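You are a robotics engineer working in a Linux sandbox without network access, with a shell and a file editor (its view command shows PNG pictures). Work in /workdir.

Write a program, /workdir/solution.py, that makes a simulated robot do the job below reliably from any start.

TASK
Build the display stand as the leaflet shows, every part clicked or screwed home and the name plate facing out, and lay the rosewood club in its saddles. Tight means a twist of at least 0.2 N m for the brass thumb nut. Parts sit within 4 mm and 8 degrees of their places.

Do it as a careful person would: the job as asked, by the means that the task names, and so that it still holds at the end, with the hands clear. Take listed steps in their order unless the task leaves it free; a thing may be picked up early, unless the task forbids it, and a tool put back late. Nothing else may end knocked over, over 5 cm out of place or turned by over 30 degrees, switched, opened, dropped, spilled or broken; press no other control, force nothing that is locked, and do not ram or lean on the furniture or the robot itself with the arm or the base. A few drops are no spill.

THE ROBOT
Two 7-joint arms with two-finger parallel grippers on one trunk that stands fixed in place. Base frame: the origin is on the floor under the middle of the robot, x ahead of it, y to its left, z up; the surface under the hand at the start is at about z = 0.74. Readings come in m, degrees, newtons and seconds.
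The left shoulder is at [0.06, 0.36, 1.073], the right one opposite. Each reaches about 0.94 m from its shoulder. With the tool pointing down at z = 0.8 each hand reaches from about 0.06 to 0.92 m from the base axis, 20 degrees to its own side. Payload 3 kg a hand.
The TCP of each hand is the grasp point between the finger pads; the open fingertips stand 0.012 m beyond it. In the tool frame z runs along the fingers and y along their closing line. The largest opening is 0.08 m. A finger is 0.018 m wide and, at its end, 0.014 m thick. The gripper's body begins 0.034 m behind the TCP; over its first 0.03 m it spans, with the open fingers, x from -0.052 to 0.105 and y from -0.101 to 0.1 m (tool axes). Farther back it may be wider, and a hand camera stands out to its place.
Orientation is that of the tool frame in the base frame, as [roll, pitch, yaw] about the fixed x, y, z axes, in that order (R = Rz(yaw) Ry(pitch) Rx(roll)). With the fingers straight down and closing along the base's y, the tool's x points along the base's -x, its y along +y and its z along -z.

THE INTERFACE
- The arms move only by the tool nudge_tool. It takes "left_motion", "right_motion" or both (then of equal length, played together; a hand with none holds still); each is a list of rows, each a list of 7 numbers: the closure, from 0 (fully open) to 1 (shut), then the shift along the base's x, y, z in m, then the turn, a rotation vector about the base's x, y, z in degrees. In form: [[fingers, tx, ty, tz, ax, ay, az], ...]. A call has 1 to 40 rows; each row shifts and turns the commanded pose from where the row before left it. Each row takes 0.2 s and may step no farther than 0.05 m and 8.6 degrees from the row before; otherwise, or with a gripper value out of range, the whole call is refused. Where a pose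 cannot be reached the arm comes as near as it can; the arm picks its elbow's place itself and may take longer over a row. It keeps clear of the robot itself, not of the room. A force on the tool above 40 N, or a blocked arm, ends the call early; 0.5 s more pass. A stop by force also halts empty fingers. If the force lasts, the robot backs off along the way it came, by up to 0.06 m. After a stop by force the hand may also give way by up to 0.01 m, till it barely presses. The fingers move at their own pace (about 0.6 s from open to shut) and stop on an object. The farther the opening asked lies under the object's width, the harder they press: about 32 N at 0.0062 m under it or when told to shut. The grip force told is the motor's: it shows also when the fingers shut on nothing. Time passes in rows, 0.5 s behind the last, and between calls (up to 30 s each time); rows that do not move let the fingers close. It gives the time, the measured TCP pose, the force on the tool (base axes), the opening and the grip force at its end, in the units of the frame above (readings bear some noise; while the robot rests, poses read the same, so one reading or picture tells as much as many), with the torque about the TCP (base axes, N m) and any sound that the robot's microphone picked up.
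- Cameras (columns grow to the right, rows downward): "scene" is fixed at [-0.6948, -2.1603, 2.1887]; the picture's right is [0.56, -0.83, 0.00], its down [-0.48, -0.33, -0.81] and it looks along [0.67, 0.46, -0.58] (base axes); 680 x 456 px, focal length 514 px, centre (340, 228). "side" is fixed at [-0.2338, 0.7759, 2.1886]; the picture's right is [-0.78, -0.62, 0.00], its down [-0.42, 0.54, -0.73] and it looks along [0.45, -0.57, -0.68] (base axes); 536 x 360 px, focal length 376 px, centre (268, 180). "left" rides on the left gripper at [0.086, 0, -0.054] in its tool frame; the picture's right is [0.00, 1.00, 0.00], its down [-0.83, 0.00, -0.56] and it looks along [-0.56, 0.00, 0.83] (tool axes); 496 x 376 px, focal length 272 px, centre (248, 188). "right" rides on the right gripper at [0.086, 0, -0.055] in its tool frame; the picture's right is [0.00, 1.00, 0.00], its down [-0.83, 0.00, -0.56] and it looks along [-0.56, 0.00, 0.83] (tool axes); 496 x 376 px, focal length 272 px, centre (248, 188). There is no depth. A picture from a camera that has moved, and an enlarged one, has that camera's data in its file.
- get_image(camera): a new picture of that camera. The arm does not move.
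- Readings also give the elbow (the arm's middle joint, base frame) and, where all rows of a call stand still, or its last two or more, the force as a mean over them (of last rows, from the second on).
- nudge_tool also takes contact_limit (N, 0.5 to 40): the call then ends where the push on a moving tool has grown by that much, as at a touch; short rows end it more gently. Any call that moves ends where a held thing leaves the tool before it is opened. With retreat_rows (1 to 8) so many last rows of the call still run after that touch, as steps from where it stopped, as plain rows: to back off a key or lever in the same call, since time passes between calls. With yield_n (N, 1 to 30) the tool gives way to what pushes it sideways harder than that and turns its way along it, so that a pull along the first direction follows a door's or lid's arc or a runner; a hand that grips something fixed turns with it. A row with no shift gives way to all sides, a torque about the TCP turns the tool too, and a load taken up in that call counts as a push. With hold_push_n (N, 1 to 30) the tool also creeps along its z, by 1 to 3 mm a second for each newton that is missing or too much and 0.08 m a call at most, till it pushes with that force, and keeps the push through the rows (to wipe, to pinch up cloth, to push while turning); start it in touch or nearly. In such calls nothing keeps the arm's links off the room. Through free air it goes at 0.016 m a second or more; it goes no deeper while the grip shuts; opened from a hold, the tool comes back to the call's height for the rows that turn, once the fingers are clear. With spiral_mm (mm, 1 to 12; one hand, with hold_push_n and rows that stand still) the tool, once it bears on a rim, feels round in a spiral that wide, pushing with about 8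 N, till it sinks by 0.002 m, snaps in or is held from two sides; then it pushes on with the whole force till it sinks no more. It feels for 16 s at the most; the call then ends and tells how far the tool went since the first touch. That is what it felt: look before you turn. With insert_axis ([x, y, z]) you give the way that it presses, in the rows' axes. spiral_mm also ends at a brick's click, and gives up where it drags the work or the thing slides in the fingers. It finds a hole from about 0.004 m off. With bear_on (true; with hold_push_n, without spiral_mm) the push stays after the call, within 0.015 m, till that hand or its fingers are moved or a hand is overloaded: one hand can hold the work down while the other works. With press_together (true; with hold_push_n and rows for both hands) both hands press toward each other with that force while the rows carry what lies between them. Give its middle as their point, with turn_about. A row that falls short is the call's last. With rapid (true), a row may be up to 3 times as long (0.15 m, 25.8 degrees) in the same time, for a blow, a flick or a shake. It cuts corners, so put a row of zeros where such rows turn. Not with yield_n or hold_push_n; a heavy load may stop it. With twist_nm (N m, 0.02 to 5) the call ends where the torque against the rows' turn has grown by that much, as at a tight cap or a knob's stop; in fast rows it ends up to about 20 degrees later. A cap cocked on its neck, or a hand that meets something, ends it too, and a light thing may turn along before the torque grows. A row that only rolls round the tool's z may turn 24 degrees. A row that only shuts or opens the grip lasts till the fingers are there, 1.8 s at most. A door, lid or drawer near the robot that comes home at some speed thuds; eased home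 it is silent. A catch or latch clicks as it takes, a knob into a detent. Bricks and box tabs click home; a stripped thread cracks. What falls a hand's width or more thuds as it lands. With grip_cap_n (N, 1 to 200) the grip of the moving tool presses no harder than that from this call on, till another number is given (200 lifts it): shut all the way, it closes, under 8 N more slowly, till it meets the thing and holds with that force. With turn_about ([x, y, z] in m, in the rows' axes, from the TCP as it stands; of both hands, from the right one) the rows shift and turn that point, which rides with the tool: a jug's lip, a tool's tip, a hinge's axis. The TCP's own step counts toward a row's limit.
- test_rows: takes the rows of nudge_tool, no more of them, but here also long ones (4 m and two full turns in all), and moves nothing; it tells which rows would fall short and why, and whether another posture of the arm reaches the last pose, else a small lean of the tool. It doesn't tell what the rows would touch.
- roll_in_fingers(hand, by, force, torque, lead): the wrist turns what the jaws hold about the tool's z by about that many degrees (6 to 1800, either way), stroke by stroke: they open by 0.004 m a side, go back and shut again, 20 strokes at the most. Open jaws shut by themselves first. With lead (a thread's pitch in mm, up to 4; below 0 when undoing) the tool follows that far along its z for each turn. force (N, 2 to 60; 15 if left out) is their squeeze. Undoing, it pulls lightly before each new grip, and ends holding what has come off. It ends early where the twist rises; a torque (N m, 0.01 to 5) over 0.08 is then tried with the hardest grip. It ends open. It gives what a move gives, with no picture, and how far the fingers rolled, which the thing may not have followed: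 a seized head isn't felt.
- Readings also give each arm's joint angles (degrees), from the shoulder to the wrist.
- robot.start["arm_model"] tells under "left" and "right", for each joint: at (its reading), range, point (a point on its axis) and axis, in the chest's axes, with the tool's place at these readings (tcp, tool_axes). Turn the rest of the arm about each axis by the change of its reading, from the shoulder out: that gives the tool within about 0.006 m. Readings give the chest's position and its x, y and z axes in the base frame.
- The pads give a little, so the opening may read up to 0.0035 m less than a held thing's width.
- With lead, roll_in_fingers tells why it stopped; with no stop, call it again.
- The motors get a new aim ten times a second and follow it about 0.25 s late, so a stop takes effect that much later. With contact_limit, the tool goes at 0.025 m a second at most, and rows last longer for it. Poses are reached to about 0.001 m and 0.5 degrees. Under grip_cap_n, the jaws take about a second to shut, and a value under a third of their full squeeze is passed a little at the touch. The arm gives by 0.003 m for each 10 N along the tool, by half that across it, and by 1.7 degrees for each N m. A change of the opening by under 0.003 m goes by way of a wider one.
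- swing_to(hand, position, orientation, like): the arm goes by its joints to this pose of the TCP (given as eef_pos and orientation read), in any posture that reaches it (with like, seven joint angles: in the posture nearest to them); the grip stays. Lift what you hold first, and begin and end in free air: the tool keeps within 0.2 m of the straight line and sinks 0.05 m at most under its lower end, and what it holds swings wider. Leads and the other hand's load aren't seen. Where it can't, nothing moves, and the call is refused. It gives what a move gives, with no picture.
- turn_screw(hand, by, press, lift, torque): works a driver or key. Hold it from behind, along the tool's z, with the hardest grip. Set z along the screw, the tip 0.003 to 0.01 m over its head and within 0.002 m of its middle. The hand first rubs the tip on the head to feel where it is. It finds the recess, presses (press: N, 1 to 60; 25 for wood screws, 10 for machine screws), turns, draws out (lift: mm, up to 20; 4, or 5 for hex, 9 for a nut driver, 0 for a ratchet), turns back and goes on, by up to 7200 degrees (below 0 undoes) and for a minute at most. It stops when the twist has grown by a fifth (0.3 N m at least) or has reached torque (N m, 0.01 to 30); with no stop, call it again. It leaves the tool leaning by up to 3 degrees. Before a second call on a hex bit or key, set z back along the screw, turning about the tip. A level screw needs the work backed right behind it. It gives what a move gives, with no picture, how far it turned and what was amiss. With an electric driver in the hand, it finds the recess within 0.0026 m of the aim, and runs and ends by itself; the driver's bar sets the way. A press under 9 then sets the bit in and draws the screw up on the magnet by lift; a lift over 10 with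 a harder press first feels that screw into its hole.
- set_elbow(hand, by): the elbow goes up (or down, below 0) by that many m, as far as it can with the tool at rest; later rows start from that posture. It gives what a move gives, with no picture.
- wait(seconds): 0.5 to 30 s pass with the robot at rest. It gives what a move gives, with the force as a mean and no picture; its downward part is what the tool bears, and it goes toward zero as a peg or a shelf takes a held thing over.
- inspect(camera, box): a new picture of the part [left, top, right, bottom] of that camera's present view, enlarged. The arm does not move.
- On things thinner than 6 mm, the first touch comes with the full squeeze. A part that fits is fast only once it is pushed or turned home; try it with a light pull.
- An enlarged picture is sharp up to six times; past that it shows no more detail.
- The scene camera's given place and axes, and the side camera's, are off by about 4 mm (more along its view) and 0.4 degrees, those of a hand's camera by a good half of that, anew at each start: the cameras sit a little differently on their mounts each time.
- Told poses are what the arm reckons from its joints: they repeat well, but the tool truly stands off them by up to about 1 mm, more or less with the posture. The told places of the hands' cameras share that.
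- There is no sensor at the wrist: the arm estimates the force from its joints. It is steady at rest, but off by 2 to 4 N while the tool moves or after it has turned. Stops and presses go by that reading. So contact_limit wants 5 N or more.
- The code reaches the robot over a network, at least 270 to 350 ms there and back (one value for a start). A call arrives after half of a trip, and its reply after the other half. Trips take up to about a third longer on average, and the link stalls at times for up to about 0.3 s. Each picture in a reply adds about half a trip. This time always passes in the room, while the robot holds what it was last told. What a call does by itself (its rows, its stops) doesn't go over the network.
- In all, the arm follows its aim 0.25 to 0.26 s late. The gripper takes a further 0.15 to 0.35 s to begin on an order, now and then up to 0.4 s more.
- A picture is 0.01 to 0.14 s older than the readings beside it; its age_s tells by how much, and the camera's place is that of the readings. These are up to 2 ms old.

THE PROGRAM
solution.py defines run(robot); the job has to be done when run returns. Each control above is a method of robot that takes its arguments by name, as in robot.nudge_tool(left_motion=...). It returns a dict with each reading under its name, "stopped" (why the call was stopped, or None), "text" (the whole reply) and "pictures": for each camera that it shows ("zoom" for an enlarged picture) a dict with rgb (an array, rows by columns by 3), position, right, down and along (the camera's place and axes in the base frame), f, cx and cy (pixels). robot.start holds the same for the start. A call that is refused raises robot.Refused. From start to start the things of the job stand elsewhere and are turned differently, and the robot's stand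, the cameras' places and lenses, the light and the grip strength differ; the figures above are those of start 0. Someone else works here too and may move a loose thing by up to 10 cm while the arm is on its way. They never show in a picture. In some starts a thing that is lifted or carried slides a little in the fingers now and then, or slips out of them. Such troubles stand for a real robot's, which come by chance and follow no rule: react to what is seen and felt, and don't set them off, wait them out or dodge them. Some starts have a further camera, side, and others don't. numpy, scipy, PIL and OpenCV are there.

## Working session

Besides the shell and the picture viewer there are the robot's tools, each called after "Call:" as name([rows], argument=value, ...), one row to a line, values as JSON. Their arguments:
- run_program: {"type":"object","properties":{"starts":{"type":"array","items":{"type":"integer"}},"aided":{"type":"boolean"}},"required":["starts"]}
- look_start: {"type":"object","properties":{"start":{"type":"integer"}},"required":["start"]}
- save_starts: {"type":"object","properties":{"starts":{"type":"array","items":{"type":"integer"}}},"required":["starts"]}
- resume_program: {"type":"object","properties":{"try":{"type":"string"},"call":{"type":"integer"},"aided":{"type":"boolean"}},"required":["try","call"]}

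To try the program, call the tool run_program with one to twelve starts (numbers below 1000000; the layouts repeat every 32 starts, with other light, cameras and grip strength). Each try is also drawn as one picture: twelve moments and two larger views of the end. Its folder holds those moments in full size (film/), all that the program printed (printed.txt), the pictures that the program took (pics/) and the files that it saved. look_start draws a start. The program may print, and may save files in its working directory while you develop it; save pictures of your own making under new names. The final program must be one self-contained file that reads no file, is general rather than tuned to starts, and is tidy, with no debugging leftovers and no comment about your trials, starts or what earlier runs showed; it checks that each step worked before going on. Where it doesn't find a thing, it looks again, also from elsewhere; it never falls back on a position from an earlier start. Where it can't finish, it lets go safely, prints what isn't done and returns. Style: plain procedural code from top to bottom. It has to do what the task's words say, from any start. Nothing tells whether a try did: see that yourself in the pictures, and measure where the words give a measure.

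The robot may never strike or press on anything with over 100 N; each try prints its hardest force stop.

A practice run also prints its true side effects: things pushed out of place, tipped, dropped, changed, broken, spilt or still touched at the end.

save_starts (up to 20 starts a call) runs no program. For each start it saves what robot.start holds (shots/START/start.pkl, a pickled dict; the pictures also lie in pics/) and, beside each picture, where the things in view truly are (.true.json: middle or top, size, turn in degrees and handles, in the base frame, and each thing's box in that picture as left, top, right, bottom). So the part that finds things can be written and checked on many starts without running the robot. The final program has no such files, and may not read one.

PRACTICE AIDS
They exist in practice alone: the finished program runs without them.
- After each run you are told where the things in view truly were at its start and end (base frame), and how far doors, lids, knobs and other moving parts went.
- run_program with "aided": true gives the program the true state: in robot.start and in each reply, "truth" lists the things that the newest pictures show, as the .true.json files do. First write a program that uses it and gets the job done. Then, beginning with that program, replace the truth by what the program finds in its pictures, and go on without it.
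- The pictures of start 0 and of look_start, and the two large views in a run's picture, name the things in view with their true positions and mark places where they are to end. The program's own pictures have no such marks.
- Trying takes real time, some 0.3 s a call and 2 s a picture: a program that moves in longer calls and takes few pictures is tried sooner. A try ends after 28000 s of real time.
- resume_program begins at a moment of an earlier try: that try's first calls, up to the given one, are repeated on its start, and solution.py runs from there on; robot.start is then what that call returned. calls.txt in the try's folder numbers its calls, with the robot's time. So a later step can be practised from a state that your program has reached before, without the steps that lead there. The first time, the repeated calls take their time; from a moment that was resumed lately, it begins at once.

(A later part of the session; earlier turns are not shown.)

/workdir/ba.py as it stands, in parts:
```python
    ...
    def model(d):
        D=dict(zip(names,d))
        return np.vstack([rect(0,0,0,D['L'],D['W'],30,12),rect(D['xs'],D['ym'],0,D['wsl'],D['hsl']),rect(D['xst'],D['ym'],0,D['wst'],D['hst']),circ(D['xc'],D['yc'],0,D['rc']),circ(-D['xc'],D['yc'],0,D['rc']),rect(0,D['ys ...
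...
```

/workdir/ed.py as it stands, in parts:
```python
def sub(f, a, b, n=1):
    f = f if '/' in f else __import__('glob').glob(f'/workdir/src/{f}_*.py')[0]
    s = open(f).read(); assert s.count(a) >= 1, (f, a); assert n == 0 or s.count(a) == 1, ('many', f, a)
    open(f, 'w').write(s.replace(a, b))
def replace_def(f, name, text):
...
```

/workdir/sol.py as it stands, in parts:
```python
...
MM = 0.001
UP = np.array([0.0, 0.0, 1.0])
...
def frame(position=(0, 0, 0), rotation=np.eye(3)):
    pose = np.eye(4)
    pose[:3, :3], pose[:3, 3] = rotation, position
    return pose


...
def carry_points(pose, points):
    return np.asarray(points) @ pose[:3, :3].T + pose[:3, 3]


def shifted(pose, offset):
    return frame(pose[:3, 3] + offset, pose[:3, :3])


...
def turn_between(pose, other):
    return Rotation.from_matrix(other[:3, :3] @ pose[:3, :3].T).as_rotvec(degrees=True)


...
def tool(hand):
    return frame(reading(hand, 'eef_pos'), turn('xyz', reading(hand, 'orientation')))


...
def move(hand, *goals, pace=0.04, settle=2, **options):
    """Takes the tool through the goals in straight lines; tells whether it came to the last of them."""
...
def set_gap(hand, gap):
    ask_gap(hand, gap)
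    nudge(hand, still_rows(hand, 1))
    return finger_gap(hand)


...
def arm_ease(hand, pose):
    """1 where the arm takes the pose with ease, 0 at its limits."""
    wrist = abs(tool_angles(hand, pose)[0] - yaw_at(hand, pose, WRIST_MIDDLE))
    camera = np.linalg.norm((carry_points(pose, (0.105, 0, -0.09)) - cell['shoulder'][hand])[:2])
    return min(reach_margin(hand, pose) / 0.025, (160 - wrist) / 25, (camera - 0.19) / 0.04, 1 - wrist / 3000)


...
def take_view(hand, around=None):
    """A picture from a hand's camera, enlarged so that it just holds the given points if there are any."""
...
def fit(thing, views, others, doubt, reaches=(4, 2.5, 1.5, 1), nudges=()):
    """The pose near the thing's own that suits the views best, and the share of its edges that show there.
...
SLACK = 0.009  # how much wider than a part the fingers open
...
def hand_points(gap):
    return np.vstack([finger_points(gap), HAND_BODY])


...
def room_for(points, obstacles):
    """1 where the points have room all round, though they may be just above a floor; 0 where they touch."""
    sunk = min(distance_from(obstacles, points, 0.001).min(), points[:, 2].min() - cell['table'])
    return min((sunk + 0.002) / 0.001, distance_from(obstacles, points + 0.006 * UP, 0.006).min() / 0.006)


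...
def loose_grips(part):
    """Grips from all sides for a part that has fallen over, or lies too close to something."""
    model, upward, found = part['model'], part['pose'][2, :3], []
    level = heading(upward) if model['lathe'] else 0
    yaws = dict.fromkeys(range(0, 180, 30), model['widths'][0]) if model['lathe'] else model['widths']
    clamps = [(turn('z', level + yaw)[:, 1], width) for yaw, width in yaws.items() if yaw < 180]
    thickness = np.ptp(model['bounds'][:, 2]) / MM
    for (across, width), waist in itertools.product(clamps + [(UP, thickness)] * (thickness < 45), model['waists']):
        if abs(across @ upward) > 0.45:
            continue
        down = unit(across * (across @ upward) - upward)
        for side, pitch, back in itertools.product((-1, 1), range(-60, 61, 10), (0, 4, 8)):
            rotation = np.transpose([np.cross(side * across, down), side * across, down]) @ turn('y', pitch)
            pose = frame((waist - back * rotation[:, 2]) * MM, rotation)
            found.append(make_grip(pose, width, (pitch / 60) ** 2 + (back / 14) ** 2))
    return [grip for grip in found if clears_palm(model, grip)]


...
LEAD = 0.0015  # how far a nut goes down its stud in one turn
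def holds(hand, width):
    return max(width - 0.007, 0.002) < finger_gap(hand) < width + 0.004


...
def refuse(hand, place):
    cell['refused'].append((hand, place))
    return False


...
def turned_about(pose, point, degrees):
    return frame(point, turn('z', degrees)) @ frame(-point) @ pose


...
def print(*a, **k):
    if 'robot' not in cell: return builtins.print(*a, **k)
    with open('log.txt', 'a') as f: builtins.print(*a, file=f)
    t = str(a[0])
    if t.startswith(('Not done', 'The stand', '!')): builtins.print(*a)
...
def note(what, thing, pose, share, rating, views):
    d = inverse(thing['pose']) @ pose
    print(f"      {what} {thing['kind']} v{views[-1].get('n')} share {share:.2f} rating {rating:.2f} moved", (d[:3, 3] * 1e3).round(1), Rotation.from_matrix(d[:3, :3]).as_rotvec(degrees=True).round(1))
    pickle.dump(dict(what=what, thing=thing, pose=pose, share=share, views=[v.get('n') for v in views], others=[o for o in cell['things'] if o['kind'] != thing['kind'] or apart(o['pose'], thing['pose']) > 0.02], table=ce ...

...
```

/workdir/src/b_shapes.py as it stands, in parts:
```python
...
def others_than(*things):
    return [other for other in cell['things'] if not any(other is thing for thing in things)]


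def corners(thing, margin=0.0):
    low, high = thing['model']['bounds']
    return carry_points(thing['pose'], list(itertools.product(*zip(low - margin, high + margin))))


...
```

```bash
cd /workdir && cat src/h_steps.py; cat src/dev_tools.py; cat mkres.py ed.py
```

```text
# ---------------------------------------------------------------- handling the parts

LEAD = 0.0015  # how far a nut goes down its stud in one turn


def holds(hand, width):
    return max(width - 0.007, 0.002) < finger_gap(hand) < width + 0.004


def clear_of(hand, part, pose):
    """The tool's pose, drawn back upward till the fingertips are just above the part."""
    away = unit(UP - pose[:3, 1] * pose[2, 1])
    tips = carry_points(pose, finger_points(finger_gap(hand)))[:, 2].min()
    top = min(corners(part)[:, 2].max(), pose[2, 3] + 0.025)
    return shifted(pose, max(top + 0.006 - tips, 0.012) * away)


def backed_off(pose, distance):
    return shifted(pose, -distance * pose[:3, 2])


def refuse(hand, place):
    cell['refused'].append((hand, place))
    return False


def can_carry_out(plan):
    """Tests the arms' whole ways, and bars the stance where one would fall short."""
    hand, grip = plan['hand'], plan['grip']
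    source, target = plan['source'] @ grip['pose'], plan['target'] @ grip['pose']
    way = route(hand, tool(hand), source) + [source]
    if not can_follow(hand, way):
        return refuse(hand, source)
    carry = low_route(hand, source, target, plan['part'], grip)
    if not can_follow(hand, way + carry[::len(carry) // 10 + 1] + [target]):
        return refuse(hand, target)
    if plan['aim'] != 'other hand':
        return True
    taker, place = other_hand(hand), plan['target'] @ plan['taken']['pose']
    return can_follow(taker, route(taker, tool(taker), backed_off(place, 0.14)) + [place]) or refuse(taker, place)


def workable_plan(kind, seat):
    for attempt in range(25):
        plans = itertools.chain([choose_plan(things_of(kind), seat)], map(righting_plan, things_of(kind)))
        plan = next(filter(None, plans), None)
        if plan is None:
            return None
        park(other_hand(plan['hand']))
        if np.abs(reading(plan['hand'], 'joint angles')[2]) > 45 or attempt == 3 or plan['aim'] == 'other hand':
            park(plan['hand'])
        if can_carry_out(plan):
            return plan
    return None


def in_hand(plan):
    """Tells whether the part is still held, and goes looking for it if it has slipped out."""
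    hand, part = plan['hand'], plan['part']
    if 'held' in part and not holds(hand, plan['grip']['width']):
        print('! SLIPPED', part['kind'], cell['robot'].n, tool(hand)[:3, 3], finger_gap(hand))  # DEV
        del part['held']
        find_again(part, middle(part))
    return 'held' in part


def pick_up(plan):
    """Looks at the part from afar and from close by, and grips it; tells whether it is in the hand."""
    hand, part, grip = plan['hand'], plan['part'], plan['grip']
    spin, planned = inverse(part['pose']) @ plan['source'], plan['source'] @ grip['pose']
    ask_gap(hand, grip['width'] + SLACK)
    if not travel(hand, planned):
        return refuse(hand, planned)
    for close in (False, True):
        if not still_there(hand, part):
            found = find_again(part, middle(part), part['pose'])
            if found and 'examined' in part and apart(found['pose'], part['pose']) < 0.002:
                found['faint'] = True
            return False
        place = part['pose'] @ spin @ grip['pose']
        if apart(place, planned) > 0.005 or np.linalg.norm(turn_between(place, planned)) > 12:
            return False
        move(hand, place if close else clear_of(hand, part, place), pace=0.003 if close else 0.005, contact_limit=7)
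    if apart(tool(hand), place) < 0.0025:
        set_gap(hand, 0)
    if not holds(hand, grip['width']):
        set_gap(hand, grip['width'] + SLACK)
        move(hand, clear_of(hand, part, tool(hand)), pace=0.005)
        find_again(part, middle(part), part['pose'])
        return refuse(hand, planned)
    part.update(hand=hand, held=inverse(tool(hand)) @ part['pose'] @ spin)
    return True


def carry_to(plan, pose):
    """Carries the part to above a pose; tells whether it has come there."""
    hand, part = plan['hand'], plan['part']
    park(other_hand(hand))
    grip = dict(plan['grip'], pose=inverse(part['held']))
    way = low_route(hand, tool(hand), pose @ grip['pose'], part, grip)
    print('    carry', len(way), 'heights', [round((p[2, 3] - cell['table']) * 1e3) for p in way[::4]])  # DEV
    arrived = move(hand, way[0], pace=0.008, settle=0) and move(hand, *way[1:], pace=0.016)
    return in_hand(plan) and arrived


def let_go(plan):
    hand, part = plan['hand'], plan['part']
    del part['held']
    set_gap(hand, plan['grip']['width'] + SLACK)
    move(hand, clear_of(hand, part, tool(hand)), pace=0.008)


def lower(hand, goal):
    """Lowers the tool gently till it meets something; gives its height above the goal."""
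    move(hand, shifted(goal, -0.004 * UP), pace=0.002, settle=0, contact_limit=6)
    return tool(hand)[2, 3] - goal[2, 3]


def set_aside(plan):
    """Puts the part down on the table: where the plan has it wait, or else where there is room, or where it was."""
    hand, part = plan['hand'], plan['part']
    elsewhere = itertools.islice(resting_places(part, hand, plan['grip'], plan['rest'], 0.3), 0, 24, 6)
    for spot in itertools.chain([plan['target']] * (plan['aim'] == 'table'), elsewhere, [plan['source']]):
        if carry_to(plan, spot):
            sight_held(part, take_view(hand, corners(part, 0.012)))
            goal = spot @ inverse(part['held'])
            move(hand, shifted(goal, 0.01 * UP), pace=0.005, contact_limit=6)
            if lower(hand, goal) < 0.006 and in_hand(plan):
                let_go(plan)
                if lean(part['pose']) > 4:
                    find_again(part, middle(part))
                else:
                    part['pose'] = frame((*part['pose'][:2, 3], spot[2, 3]), turn('z', heading(part['pose'][:3, 0])))
        if not in_hand(plan):
            return


def hand_over(plan):
    """Holds the part out to the other hand, which takes it by its top and stands it on the table."""
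    giver, taker, part, grip = plan['hand'], other_hand(plan['hand']), plan['part'], plan['taken']
    sight_held(part, take_view(giver, corners(part, 0.012)))
    if not carry_to(plan, plan['target']):
        return
    ask_gap(taker, grip['width'] + SLACK)
    arrived = move(taker, *route(taker, tool(taker), backed_off(part['pose'] @ grip['pose'], 0.14)))
    for distance in 0.08, 0.04, 0:
        arrived = arrived and holds(giver, plan['grip']['width'])
        if arrived:
            fingers = hand_as_thing(tool(giver), finger_gap(giver))
            sight_held(part, take_view(taker, corners(part, 0.012)), [fingers])
            arrived = move(taker, backed_off(part['pose'] @ grip['pose'], distance), pace=0.005, contact_limit=7)
    if arrived and set_gap(taker, 0) and holds(taker, grip['width']):
        part.update(hand=taker, held=inverse(tool(taker)) @ part['pose'])
        plan.update(hand=taker, grip=grip, rest=np.eye(3))
    else:
        refuse(giver, plan['source'] @ plan['grip']['pose'])
    free = other_hand(plan['hand'])
    set_gap(free, max(finger_gap(free), cell['opening'][free]) + SLACK)
    move(free, backed_off(tool(free), 0.13), pace=0.01)


def turned_about(pose, point, degrees):
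    return frame(point, turn('z', degrees)) @ frame(-point) @ pose


def screw_tight(plan, home):
    """Runs the nut down its stud to its home, stroke by stroke; tells whether it has come down there."""
    hand, part, width = plan['hand'], plan['part'], plan['grip']['width']
    first, axis, obstacles = tool(hand), part['pose'][:3, 3], others_than(part)
    height = part['pose'][2, 3] - home[2, 3]

    def pose_at(angle, sink):
        return shifted(turned_about(first, axis, angle), -min(sink, height) * UP)

    def is_free(angle):
        pose = pose_at(angle, height)
        room = room_for(carry_points(pose, hand_points(width + SLACK)), obstacles)
        return arm_ease(hand, pose) > 0.5 * arm_ease(hand, first) and room > 0.3

    def stroke(start, end, sink, further, **options):
        count = abs(end - start) // 7 + 2
        poses = map(pose_at, np.linspace(start, end, count)[1:], np.linspace(sink, sink + further, count)[1:])
        return move(hand, *poses, **options)

    ahead, behind = (max([0, *itertools.takewhile(lambda step: is_free(way * step), range(10, 101, 10))]) for way in (-1, 1))
    print('    strokes', ahead, behind, round(height * 1e3, 1))  # DEV
    ahead, sink, gain = -ahead, 0, (ahead + behind) / 360 * LEAD
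    if not gain:
        return False
    for attempt in range(3):
        stroke(behind - 6 if attempt else 0, behind, sink, 0, grip_cap_n=22)
        for _ in range(int(((height if attempt == 0 else 0.002) + 2 * LEAD) / gain) + 1):
            stroke(behind, ahead, sink, gain, settle=1)
            sink += gain
            set_gap(hand, width + 0.007)
            stroke(ahead, behind, sink, 0)
            set_gap(hand, 0)
            if not in_hand(plan):
                return False
        nudge(hand, still_rows(hand, 4), grip_cap_n=200)
        stroke(behind, behind - 6, sink, 0)
        print('    last twist', reading(hand, 'wrist_torque'), reading(hand, 'grasp_force'))  # DEV
        set_gap(hand, width + 0.007)
        views = [take_view(hand, corners(part, 0.012))]
        pose, share = fit(dict(part, pose=home), views, obstacles, (0.4, 0.4, 4, 0.01, 0.01, 0.01), (4, 2.5, 1.5, 1),
                          [frame(rise * MM * UP) for rise in (3, 6, 9)])
        note('screwed', dict(part, pose=home), pose, share, share, views)  # DEV
        set_gap(hand, 0)
        if share < 0.3 or pose[2, 3] - home[2, 3] < 0.0015:
            return True
    return False


def push_home(plan, goal):
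    """Lowers the part into its seat, feels for the hole if it meets the rim, and presses; tells whether it is in."""
    hand, model, since = plan['hand'], plan['part']['model'], cell['clicks']
    height = lower(hand, goal)
    print('    lowered', ((tool(hand) - goal)[:3, 3] * 1e3).round(1))  # DEV
    if plan['part']['kind'] == 'club':
        return height < 0.007
    if height > 0.003:
        nudge(hand, still_rows(hand, 3), hold_push_n=8, spiral_mm=3, insert_axis=[0, 0, -1])
    for force in 14, 25:
        if tool(hand)[2, 3] - goal[2, 3] < 0.005 and holds(hand, plan['grip']['width']):
            move(hand, shifted(tool(hand), -0.01 * UP), pace=0.002, settle=0, contact_limit=force)
        print('    pressed', ((tool(hand) - goal)[:3, 3] * 1e3).round(1))  # DEV
        if cell['clicks'] > since if model['clicks'] else tool(hand)[2, 3] - goal[2, 3] < 0.0025:
            return True
    return tool(hand)[2, 3] - goal[2, 3] < 0.0015


def bring_home(plan, seat, depth):
    """Sights the held part over its seat (given in the stand's frame), and pushes or screws it home."""
    hand, part, stand = plan['hand'], plan['part'], cell['stand']
    if not carry_to(plan, stand['pose'] @ seat):
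        return False
    view = take_view(hand)
    sight_held(part, view)
    if not sight_stand([view]):
        return False
    for _ in range(3):
        move(hand, shifted(stand['pose'] @ seat @ inverse(part['held']), (depth + 0.01) * UP), pace=0.008)
        if not in_hand(plan):
            return False
        around = np.vstack([corners(part, 0.008), corners(dict(part, pose=stand['pose'] @ seat), 0.006)])
        views = [take_view(hand), take_view(hand, around)]
        sight_held(part, views[1])
        sight_stand(views)
        goal = stand['pose'] @ seat @ inverse(part['held'])
        move(hand, shifted(goal, (depth + 0.003) * UP), pace=0.003, contact_limit=8)
        if part['kind'] != 'nut':
            home = push_home(plan, goal)
            if not in_hand(plan) or home:
                return 'held' in part
        elif abs(lower(hand, shifted(goal, depth * UP))) < 0.0025:
            return in_hand(plan) and screw_tight(plan, stand['pose'] @ seat)
        move(hand, shifted(tool(hand), 0.008 * UP), pace=0.004)
    return False


def is_seated(hand, part, seat):
    """Looks at a part that has been let go, from several sides if in doubt, and tells whether it sits in its seat."""
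    sight_stand([take_view(hand)])
    part['pose'] = home = cell['stand']['pose'] @ seat
    views, spin = [take_view(hand, corners(part, 0.012))], min(3, spin_doubt(part['model']))
    pose, share = fit(part, views, others_than(part), (3, 3, 2, 2, 2, spin), (5, 3, 1.5, 1))
    note('seated', part, pose, share, share, views)  # DEV
    if share < 0.4 or apart(pose, home) > 0.0025 or lean(pose) > 4 or part['kind'] == 'club':
        found = find_again(part, middle(part), home)
        if not found:
            return False
        error = inverse(home) @ found['pose']
        spun = abs(wrap(heading(error[:3, 0]), part['model']['period'])) if part['model']['period'] else 0
        if np.linalg.norm(middle(found) - middle(part)) > 0.0035 or max(lean(error), spun) > 7:
            return False
        part = found
    cell['things'] = others_than(part)
    return True


def join_stand(kind, foot):
    """From now on a part of this kind counts as a piece of the stand."""
    stand, pieces = cell['stand']['model'], SHAPES[kind]
    edges, solids = (np.c_[rows[:, :3] + foot, rows[:, 3:]] for rows in (pieces['edges'], pieces['solids']))
    cell['stand']['model'] = shape([stand['edges'], edges], np.vstack([stand['solids'], solids]),
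                                   stand['stuff'], stand['marks'], 360, floors=stand['floors'])


def mount(kind, foot, depth):
    """Carries out one step of the leaflet; tells whether the part is in its place."""
    cell['refused'] = []
    for _ in range(16):
        snapshot()  # DEV
        if not things_of(kind) and not look_for(kind):
            return False
        part = things_of(kind)[0]
        if kind in ('plate', 'club') and 'examined' not in part:
            find_again(part, middle(part), part['pose'])
            continue
        plan = workable_plan(kind, cell['stand']['pose'] @ frame(foot))
        if plan is None:
            return False
        hand, part, seat = plan['hand'], plan['part'], inverse(cell['stand']['pose']) @ plan['target']
        print('  plan', hand, plan['aim'], round(plan['cost'], 2), plan['source'][:3, 3], tool_angles(hand, plan['source'] @ plan['grip']['pose']).round(), plan['target'][:3, 3], tool_angles(hand, plan['target'] @ plan['grip']['pose']).round(), round(lean(plan['target'])))  # DEV
        if not pick_up(plan):
            continue
        if plan['aim'] == 'other hand':
            hand_over(plan)
        elif plan['aim'] == 'seat' and bring_home(plan, seat, depth):
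            let_go(plan)
            if is_seated(hand, part, seat):
                return True
        if in_hand(plan):
            set_aside(plan)
            if 'held' in part:
                return False
            if plan['aim'] == 'seat':
                survey_again()
    return False


def run(robot):
    chest = np.array(robot.start['chest position'])
    cell.update(robot=robot, reading=robot.start, things=[], done=[], refused=[], clicks=0, table=0.74, mount={}, lens={},
                opening=dict.fromkeys(HANDS, WIDEST), shoulder={hand: chest + (0.06, 0.36 * SIDE[hand], 0) for hand in HANDS})
    if survey():
        build()
    finish()


def build():
    for kind, foot, depth in STEPS[len(cell['done']):]:
        print('STEP', kind, foot, cell['reading']['time_s'])  # DEV
        if not mount(kind, np.array(foot) * MM, depth * MM):
            break
        join_stand(kind, np.array(foot) * MM)
        cell['done'].append((kind, foot, depth))


def finish():
    for hand in HANDS:
        park(hand)
    left = [kind for kind, _, _ in STEPS[len(cell['done']):]]
    print('Not done: ' + ', '.join(left) if left else 'The stand is built and the club is on it.')
import pickle, time
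np.set_printoptions(suppress=True, linewidth=200, precision=4)
NAMES = {'walnut plinth': 'plinth', 'red leather panel': 'panel', 'wooden token': 'token', 'silver washer': 'washer', 'name plate': 'plate', 'rosewood club': 'club', 'brass thumb nut': 'nut', 'silver concho': 'concho'}
VERBOSE = [1]
import builtins, os
def print(*a, **k):
    if 'robot' not in cell: return builtins.print(*a, **k)
    with open('log.txt', 'a') as f: builtins.print(*a, file=f)
    t = str(a[0])
    if t.startswith(('Not done', 'The stand', '!')): builtins.print(*a)
def watch(T):
    seen = cell.setdefault('truth', [])
    for t in T:
        if 'yaw' in t and not any(o['name'] == t['name'] and np.abs(np.subtract(o['centre'], t['centre'])).max() < 0.003 and abs(o['tilt'] - t['tilt']) < 3 for o in seen):
            held = [p for p in cell['things'] if 'held' in p and p['kind'] == NAMES.get(t['name'], t['name'])]
            if cell['reading']['time_s'] > 100 and not held: print('        truth', t['name'], t['centre'], 'yaw', t['yaw'], 'tilt', t['tilt'])
            seen.append(t)
class Spy:
    def __init__(self, robot): self.robot, self.start, self.Refused = robot, robot.start, robot.Refused; self.n = 0
    def __getattr__(self, name):
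        def call(**k):
            self.n += 1
            r = getattr(self.robot, name)(**k)
            if r.get('truth') and r.get('pictures'): cell['last truth'] = r['truth']; watch(r['truth'])
            return r
        return call
real_run = run
def run(robot):
    real_run(Spy(robot))
def trace(name, arguments, reply):
    cell['calls'] = cell.get('calls', 0) + 1
    opts = {k: v for k, v in arguments.items() if 'motion' not in k}
    h = arguments.get('hand') or ('left' if 'left_motion' in arguments else 'right')
    known = ('eef_pos', 'orientation', 'ft_force', 'mean force', 'wrist_torque', 'finger_gap', 'grasp_force', 'joint angles', 'elbow', 'chest position', 'chest axes', 'time_s', 'truth', 'stops so far', 'head pan, tilt')
    extra = [l for l in reply['text'].split('\n') if l.strip() and not l.split(':')[0].endswith(known) and 'joints allow' not in l]
    extra = ' '.join(extra).replace('the force on the tool changed by as much as was asked', 'TOUCH').replace("; the commanded pose now lies on the row's line, as far along as the tool got", '').replace('; the commanded pose is now the measured one', '')
    if VERBOSE[0] > 1 or (VERBOSE[0] and (extra or reply['stopped'])):
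        print('   ', f"#{cell['robot'].n}", round(reply['time_s'], 1), name[:5], h[0], ' '.join(f'{k[:6]}={np.round(v, 3) if k != "hand" else ""}' for k, v in opts.items()), (reading(h, 'eef_pos') * 1e3).round(1), 'F', reading(h, 'ft_force'), 'gap', round(reply[h + '_finger_gap'] * 1e3, 1), '|', extra[:330])
def truth_things(T):
    out = []
    for t in T:
        kind = NAMES.get(t['name'], t['name'])
        if kind not in SHAPES: continue
        z = t['foot_top_z'][0]
        if kind == 'plinth': z += 0.024
        if kind == 'club': z = t['centre'][2] - 0.034
        if kind in SHAPES: out.append(dict(kind=kind, model=SHAPES[kind], pose=frame([*t['centre'][:2], z], turn('z', t['yaw'])), tilt=t['tilt']))
    return out
def shot(h, name, box=None):
    r = cell['robot'].get_image(camera=h) if box is None else cell['robot'].inspect(camera=h, box=box)
    pic = list(r['pictures'].values())[0]
    pic['tool'] = tool(h); pic['gap'] = float(reading(h, 'finger_gap')); pic['truth'] = r.get('truth'); pic['hand'] = h
    cv2.imwrite(name + '.png', pic['rgb'][:, :, ::-1]); pickle.dump(pic, open(name + '.pkl', 'wb'))
    return r
NOMINAL = frame((0.0857, 0, -0.0548), np.array([(0, 1, 0), (-0.8269, 0, -0.5623), (-0.5623, 0, 0.8269)]).T)
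def keep(view, picture, hand):
    cell['shots'] = n = cell.get('shots', 0) + 1
    view['n'] = n
    pickle.dump(dict(rgb=picture['rgb'], f=picture['f'], cx=picture['cx'], cy=picture['cy'], tool=view['tool'], gap=float(reading(hand, 'finger_gap')), hand=hand, mount=cell['mount'][hand], truth=cell.get('last truth')), open(f'v{n:03d}.pkl', 'wb'))
def load_view(f):
    p = pickle.load(open(f, 'rb'))
    cell.setdefault('mount', {h: NOMINAL for h in HANDS})
    if 'mount' in p: cell['mount'][p['hand']] = p['mount']
    v = make_view(p['hand'], p, p['tool'], p['gap']); v['rgb'] = p['rgb']; v['gap'] = p['gap']; v['hand'] = p['hand']; v['truth'] = p.get('truth')
    return v
def draw(view, items, sc=1.0, others=()):
    im = view['image'].clip(0, 255).astype(np.uint8)[:, :, ::-1].copy() if 'rgb' not in view else view['rgb'][:, :, ::-1].copy()
    im[~view['clear']] = im[~view['clear']] // 2 + np.array([0, 0, 60], np.uint8)
    im = cv2.resize(im, None, fx=sc, fy=sc, interpolation=cv2.INTER_CUBIC)
    for thing in items:
        P, T = visible_edges(thing, view, [o for o in others if o is not thing]); pose = thing['pose']
        for u in project(view, carry_points(pose, P)):
            cv2.circle(im, (int((u[0] * sc - .5) * 16), int((u[1] * sc - .5) * 16)), 10, (0, 255, 0), -1, cv2.LINE_AA, 4)
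    return im
def montage(ims, cols, name='m.png'):
    ims = list(ims) + [ims[0] * 0] * (-len(ims) % cols)
    cv2.imwrite(name, np.vstack([np.hstack(ims[i:i + cols]) for i in range(0, len(ims), cols)]))
def report():
    print('table', cell['table'], 'top', cell['table top'][:, 0].min(0), cell['table top'][:, 0].max(0))
    for t in cell['things']: print('   ', t['kind'], (t['pose'][:3, 3] * 1e3).round(1), round(heading(t['pose'][:3, 0]), 1), t.get('note', ())[:2])
def note(what, thing, pose, share, rating, views):
    d = inverse(thing['pose']) @ pose
    print(f"      {what} {thing['kind']} v{views[-1].get('n')} share {share:.2f} rating {rating:.2f} moved", (d[:3, 3] * 1e3).round(1), Rotation.from_matrix(d[:3, :3]).as_rotvec(degrees=True).round(1))
    pickle.dump(dict(what=what, thing=thing, pose=pose, share=share, views=[v.get('n') for v in views], others=[o for o in cell['things'] if o['kind'] != thing['kind'] or apart(o['pose'], thing['pose']) > 0.02], table=cell['table']), open(f"n{views[-1].get('n'):03d}_{what}.pkl", 'wb'))

def snapshot(tag=''):
    n = cell['robot'].n
    state = {k: v for k, v in cell.items() if k not in ('robot', 'rated', 'overview', 'fits', 'fresh')}
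    state['overview'] = [(v['n'], v['stop']) for v in cell['overview']]; state['home'] = cell.get('home', os.getcwd())
    state['overview'] = [(v.get('file', os.path.abspath(f"v{v['n']:03d}.pkl")), v['stop']) for v in cell['overview']]
    pickle.dump(state, open(f's{n:03d}.pkl', 'wb'))
    print('   snapshot', n, tag)
def restore(robot, folder, n):
    cell.update(pickle.load(open(f'/workdir/runs/{folder}/s{n:03d}.pkl', 'rb')))
    cell.update(robot=Spy(robot), reading=robot.start); cell['robot'].n = n
    mounts = dict(cell['mount']); views = []
    for f, stop in cell['overview']:
        if not f.startswith('/workdir'): f = f'/workdir/runs/{folder}/' + os.path.basename(f)
        views.append(dict(load_view(f), stop=stop, file=f, n=0))
    cell['overview'] = views; cell['mount'] = mounts
    for t in cell['things']: t['model'] = SHAPES[t['kind']]
    for kind, foot, _ in cell['done']: join_stand(kind, np.array(foot) * MM)
import sys,subprocess
# mkres.py RUN N [steps] [verbose] [extra code file]
run,n=sys.argv[1],int(sys.argv[2]); steps=int(sys.argv[3]) if len(sys.argv)>3 else 99; verb=int(sys.argv[4]) if len(sys.argv)>4 else 1
extra=open(sys.argv[5]).read() if len(sys.argv)>5 else ''
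open('x_resume.py','w').write(f'''
def prepare(): pass
{extra}
def run(robot):
    VERBOSE[0] = {verb}
    restore(robot, '{run}', {n})
    del STEPS[len(cell['done']) + {steps}:]
    prepare()
    build(); finish()
''')
subprocess.run(['python','build.py','dev','x_resume.py'])
def sub(f, a, b, n=1):
    f = f if '/' in f else __import__('glob').glob(f'/workdir/src/{f}_*.py')[0]
    s = open(f).read(); assert s.count(a) >= 1, (f, a); assert n == 0 or s.count(a) == 1, ('many', f, a)
    open(f, 'w').write(s.replace(a, b))
def replace_def(f, name, text):
    import re
    f = f if '/' in f else __import__('glob').glob(f'/workdir/src/{f}_*.py')[0]
    s = open(f).read()
    m = re.search(r'^def ' + name + r'\(.*?(?=^\S|\Z)', s[s.index('def ' + name + '('):] if False else s, re.S | re.M)
    start = m.start(); rest = s[start:]
    m2 = re.search(r'\n\n\n(?=\S)', rest); end = start + (m2.start() if m2 else len(rest))
    open(f, 'w').write(s[:start] + text.strip('\n') + (s[end:] if m2 else '\n'))
```

```bash
cd /workdir && cat x_nut.py; ls runs | tail -12; tail -60 runs/027*/log.txt | cut -c1-220
```

```text
def run(robot):
    cell.update(robot=Spy(robot), reading=robot.start, things=[], closure={'left': 0.5, 'right': 0.5})
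    h = min(HANDS, key=lambda h: tool(h)[2, 3]); VERBOSE[0] = 0
    def st(tag, r, pic=False):
        t = ''
        if pic:
            T = robot.get_image(camera=h)['truth']
            t = [(x['name'][:1], x['centre'], x['yaw']) for x in T if x['name'] == 'walnut plinth' or ('nut' in x['name'] and np.hypot(*(np.array(x['centre'][:2]) - tool(h)[:2, 3])) < 0.02)]
        print(tag, (tool(h)[:3, 3] * 1e3).round(1), 'yaw', reading(h, 'orientation')[2], 'F', reading(h, 'ft_force'), 'T', reading(h, 'wrist_torque')[2], reading(h, 'grasp_force'), (r['stopped'] or '')[:16], [l for l in r['text'].split('\n') if 'heard' in l], t)
    def roll(by, dz=0, step=20, **o):
        n = int(np.ceil(abs(by) / step))
        return nudge(h, [[cell['closure'][h], 0, 0, dz / n, 0, 0, -by / n]] * n, **o)
    cell['shoulder'] = {hand: np.array(robot.start['chest position']) + (0.06, 0.36 * SIDE[hand], 0) for hand in HANDS}
    p0 = tool(h)
    for lim in (10, 15, 20, 25, 30, 36):
        set_gap(h, 0.036); move(h, shifted(p0, 0.004 * UP), pace=0.004); set_gap(h, 0); st('  at', cell['reading'])
        st(f'push {lim}', nudge(h, [[1, 0, 0, -0.002, 0, 0, 0]] * 5, contact_limit=lim))
    set_gap(h, 0.036); move(h, shifted(p0, 0.005 * UP), pace=0.004); set_gap(h, 0)
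    for k in range(10): st('step', nudge(h, [[1, 0, 0, -0.001, 0, 0, 0]] + still_rows(h, 3)))
    set_gap(h, 0.036)
021_start77
022_start75
022_start77
023_start75
023_start77
024_start103
024_start77
024_start85
024_start86
025_start103
026_start103
027_start103
STEP nut (-85, 12, 17) 742.6
   snapshot 311 
  plan left seat 0.7 [ 0.5529 -0.1175  0.7402] [-90.  -0.   0.] [0.789  0.0666 0.7809] [-85.   0.  -0.] 0
        truth brass thumb nut [0.553, -0.117, 0.748] yaw -78.0 tilt 0
      look nut v60 share 0.88 rating 0.88 moved [0.2 0.2 0. ] [ 0.  0. -0.]
      look nut v61 share 0.85 rating 0.85 moved [0.2 0.1 0. ] [ 0.  0. -0.]
    carry 27 heights [36, 58, 58, 56, 52, 64, 75]
! SLID nut 0.73 0.85
      held nut v62 share 0.85 rating 0.85 moved [-0.5  0.4  1. ] [ 0.4 -2.4  0. ]
      stand plinth v62 share 0.70 rating 0.70 moved [ 0.1 -0.  -0.7] [ 0.1 -0.2  0.4]
      held nut v64 share 0.87 rating 0.87 moved [-0.3 -0.1  0. ] [-0.1  0.5 -0. ]
      stand plinth v64 share 0.63 rating 0.63 moved [-0.1  0.4  0.2] [0.  0.1 0.2]
    #328 776.7 nudge l contac=6 [788.6  65.9 801.6] F [ 0.7  0.4 -0.1] gap 25.7 | stopped in row 3 (left hand): TOUCH
1559 lim 0.4 -99.9 -0.05  [([0.784, -0.018], -85.0), ([0.789, 0.068], 173.0)]
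1566 lim 0.2 23.1 0.02 stopped in row 4 (le [([0.783, -0.018], -85.0), ([0.788, 0.067], 166.0)]
1616 lim 0.3 -19.7 0.12  [([0.784, -0.018], -85.0), ([0.788, 0.067], 118.0)]
1666 lim 0.4 -20.0 0.08  [([0.784, -0.018], -85.0), ([0.788, 0.067], 68.0)]
1692 lim 0.2 3.8 0.26 stopped in row 10 (l [([0.784, -0.018], -85.0), ([0.788, 0.067], 42.0)]
1742 lim 0.3 -20.3 -0.19  [([0.784, -0.018], -85.0), ([0.789, 0.067], -8.0)]
1792 lim 0.4 -19.8 -0.11  [([0.783, -0.018], -85.0), ([0.788, 0.067], -58.0)]
1833 lim 0.2 -10.6 0.21 stopped in row 15 (l [([0.783, -0.018], -85.0), ([0.788, 0.067], -98.0)]
1883 lim 0.3 -19.9 -0.21  [([0.784, -0.018], -85.0), ([0.788, 0.068], -149.0)]
1933 lim 0.4 -19.9 0.05  [([0.784, -0.018], -85.0), ([0.789, 0.068], 162.0)]
1959 lim 0.2 3.3 -0.42 stopped in row 10 (l [([0.783, -0.018], -85.0), ([0.788, 0.068], 144.0)]
1961 lim 0.3 28.6 0.32 stopped in row 3 (le [([0.783, -0.018], -85.0), ([0.788, 0.068], 141.0)]
1963 lim 0.4 27.5 -0.23 stopped in row 3 (le [([0.783, -0.018], -85.0), ([0.788, 0.068], 138.0)]
1965 lim 0.2 28.3 -0.11 stopped in row 3 (le [([0.783, -0.018], -85.0), ([0.788, 0.068], 139.0)]
1967 lim 0.3 28.2 -0.03 stopped in row 2 (le [([0.783, -0.018], -85.0), ([0.788, 0.068], 139.0)]
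1970 lim 0.4 27.0 -0.1 stopped in row 3 (le [([0.783, -0.018], -85.0), ([0.788, 0.068], 139.0)]
1971 lim 0.2 28.4 -0.07 stopped in row 2 (le [([0.783, -0.018], -85.0), ([0.788, 0.068], 139.0)]
1973 lim 0.3 28.2 -0.34 stopped in row 2 (le [([0.784, -0.018], -85.0), ([0.788, 0.068], 139.0)]
undo 30.6 -0.51  [([0.783, -0.018], -85.0), ([0.788, 0.068], 140.0)]
undo 33.1 -0.35  [([0.783, -0.018], -85.0), ([0.788, 0.068], 142.0)]
undo 34.5 -0.17  [([0.783, -0.018], -85.0), ([0.788, 0.068], 143.0)]
undo 36.3 -0.42  [([0.783, -0.018], -85.0), ([0.788, 0.068], 145.0)]
undo 37.2 -0.3  [([0.783, -0.017], -85.0), ([0.788, 0.068], 146.0)]
undo 39.2 -0.19  [([0.783, -0.017], -85.0), ([0.788, 0.068], 148.0)]
undo 40.6 -0.16  [([0.783, -0.017], -85.0), ([0.788, 0.068], 149.0)]
undo 42.0 -0.07  [([0.783, -0.017], -85.0), ([0.788, 0.068], 150.0)]
undo 43.5 -0.26  [([0.783, -0.017], -85.0), ([0.788, 0.068], 152.0)]
undo 45.0 -0.23  [([0.783, -0.017], -85.0), ([0.788, 0.068], 153.0)]
undo 46.5 -0.24  [([0.783, -0.017], -85.0), ([0.788, 0.068], 155.0)]
undo 48.3 -0.23  [([0.783, -0.017], -85.0), ([0.788, 0.068], 157.0)]
      stand plinth v65 share 0.70 rating 0.70 moved [-1.6 -0.9  0.2] [-0.   0.  -0.5]
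      seated nut v66 share 0.93 rating 0.93 moved [ 0.1 -0.2  1.2] [ 0.7 -0.5  0. ]
The stand is built and the club is on it.
```

```bash
cd /workdir && grep -n "\] \* (\|\] \* [a-z(]" src/[a-z]_*.py | cut -c1-200
```

```text
src/b_shapes.py:11:    return np.c_[(start + share[:, None] * (end - start)) * MM, np.tile(rest, (count, 1))]
src/b_shapes.py:301:    reach = (np.abs(upward) * (solids[:, 3:6] - solids[:, 6:7] * (1, 1, 0))).sum(1)
src/b_shapes.py:302:    reach += solids[:, 6] * np.hypot(*upward[:2]) + solids[:, 7]
src/c_arms.py:69:    return [[closure(hand), 0, 0, 0, 0, 0, 0]] * count
src/d_vision.py:55:    return view['centre'] + view['f'] * seen[..., :2] / np.maximum(seen[..., 2:], 1e-3)
src/d_vision.py:79:        probes = points[hidden] + rays[hidden] * np.geomspace(enter[hidden], leave[hidden], 18)[..., None]
src/d_vision.py:88:    face_a, face_b = (edges[:, 6:9] * rays).sum(1), (edges[:, 9:12] * rays).sum(1)
src/d_vision.py:94:    shown &= np.abs((edges[:, 3:6] * rays).sum(1)) < 0.95
src/d_vision.py:127:    lines = pixels[:, None] + steps[:, None] * across[:, None]
src/d_vision.py:136:    return found / scale, gradient, middle[best] * (merit[best] > 0), scale
src/e_finding.py:50:    return 64 * (plane[..., 3] * np.cos(sought * np.pi / 6) + plane[..., 4] * np.sin(sought * np.pi / 6))
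src/f_planning.py:171:    for (across, width), waist in itertools.product(clamps + [(UP, thickness)] * (thickness < 45), model['waists']):
src/h_steps.py:12:    away = unit(UP - pose[:3, 1] * pose[2, 1])
src/h_steps.py:123:    for spot in itertools.chain([plan['target']] * (plan['aim'] == 'table'), elsewhere, [plan['source']]):
```

```bash
cd /workdir && cp -r src src_v4 && cat > e1.py <<'EOF'
from ed import *
sub('f', "clamps + [(UP, thickness)] * (thickness < 45), model['waists']):", "clamps, model['waists']):")
sub('f', """    thickness = np.ptp(model['bounds'][:, 2]) / MM
""", """    thickness = np.ptp(model['bounds'][:, 2]) / MM
    if thickness < 45:
        clamps.append((UP, thickness))
""")
sub('h', "LEAD = 0.0015  # how far a nut goes down its stud in one turn",
 "LEAD = 0.0015 / 360  # how far a nut goes down its stud for each degree\nTIGHT = 0.35  # the twist, in N m, at which a nut counts as tight")
replace_def('h', 'screw_tight', '''
def screw_tight(plan, home):
    """Runs the nut down its stud, stroke by stroke, till the twist stops it; tells whether it is tight at its home."""
    hand, part, width = plan['hand'], plan['part'], plan['grip']['width']
    first, axis, obstacles = tool(hand), part['pose'][:3, 3], others_than(part)
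    height, sunk, stalls = part['pose'][2, 3] - home[2, 3], 0, 0

    def pose_at(angle, sink):
        return shifted(turned_about(first, axis, angle), -min(sink, height) * UP)

    def is_free(angle):
        pose = pose_at(angle, height)
        room = room_for(carry_points(pose, hand_points(width + SLACK)), obstacles)
        return arm_ease(hand, pose) > 0.5 * arm_ease(hand, first) and room > 0.3

    def stroke(end, step, lead, **options):
        start = turn_between(first, tool(hand))[2]
        angles = np.linspace(start, end, int(abs(end - start) / step) + 2)[1:]
        move(hand, *(pose_at(angle, sunk + (start - angle) * lead) for angle in angles), settle=1, **options)
        return start - turn_between(first, tool(hand))[2]

    def grips_anew():
        set_gap(hand, width + 0.007)
        stroke(behind, 7, 0)
        set_gap(hand, 0)
        return holds(hand, width)

    ahead, behind = (max([0, *itertools.takewhile(lambda step: is_free(way * step), range(10, 101, 10))])
                     for way in (-1, 1))
    print('    strokes', ahead, behind, round(height * 1e3, 1))  # DEV
    going = ahead + behind >= 20 or refuse(hand, first)
    stroke(behind, 7, 0)
    while going and stalls < 3 and sunk < height + 0.0025:
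        free_run = (height - 0.002 - sunk) / LEAD
        step, twist = (7, 2 * TIGHT) if free_run > 50 else (3, TIGHT)
        gained = stroke(max(-ahead, behind - max(free_run, 50)), step, LEAD, twist_nm=twist)
        sunk, stalls = sunk + gained * LEAD, (stalls + 1) * (gained < 10)
        print('      stroke', round(gained), 'sum', round(sunk / LEAD), stalls)  # DEV
        going = grips_anew()
    for _ in range(2):
        if going:
            stroke(behind - 10, 3, 0)
            going = grips_anew()
    if going:
        set_gap(hand, width + 0.007)
        views = [take_view(hand, corners(part, 0.012))]
        pose, share = fit(dict(part, pose=home), views, obstacles, (1, 1, 4, 0.01, 0.01, 0.01), (4, 2.5, 1.5, 1),
                          [frame(rise * MM * UP) for rise in (3, 6, 9)])
        note('screwed', dict(part, pose=home), pose, share, share, views)  # DEV
        part['fast'] = pose[2, 3] - home[2, 3] < 0.0025 if share > 0.3 else sunk > height - 0.0025
    return part.get('fast', False)
''')
EOF
python e1.py
```

```text
(no output)
```

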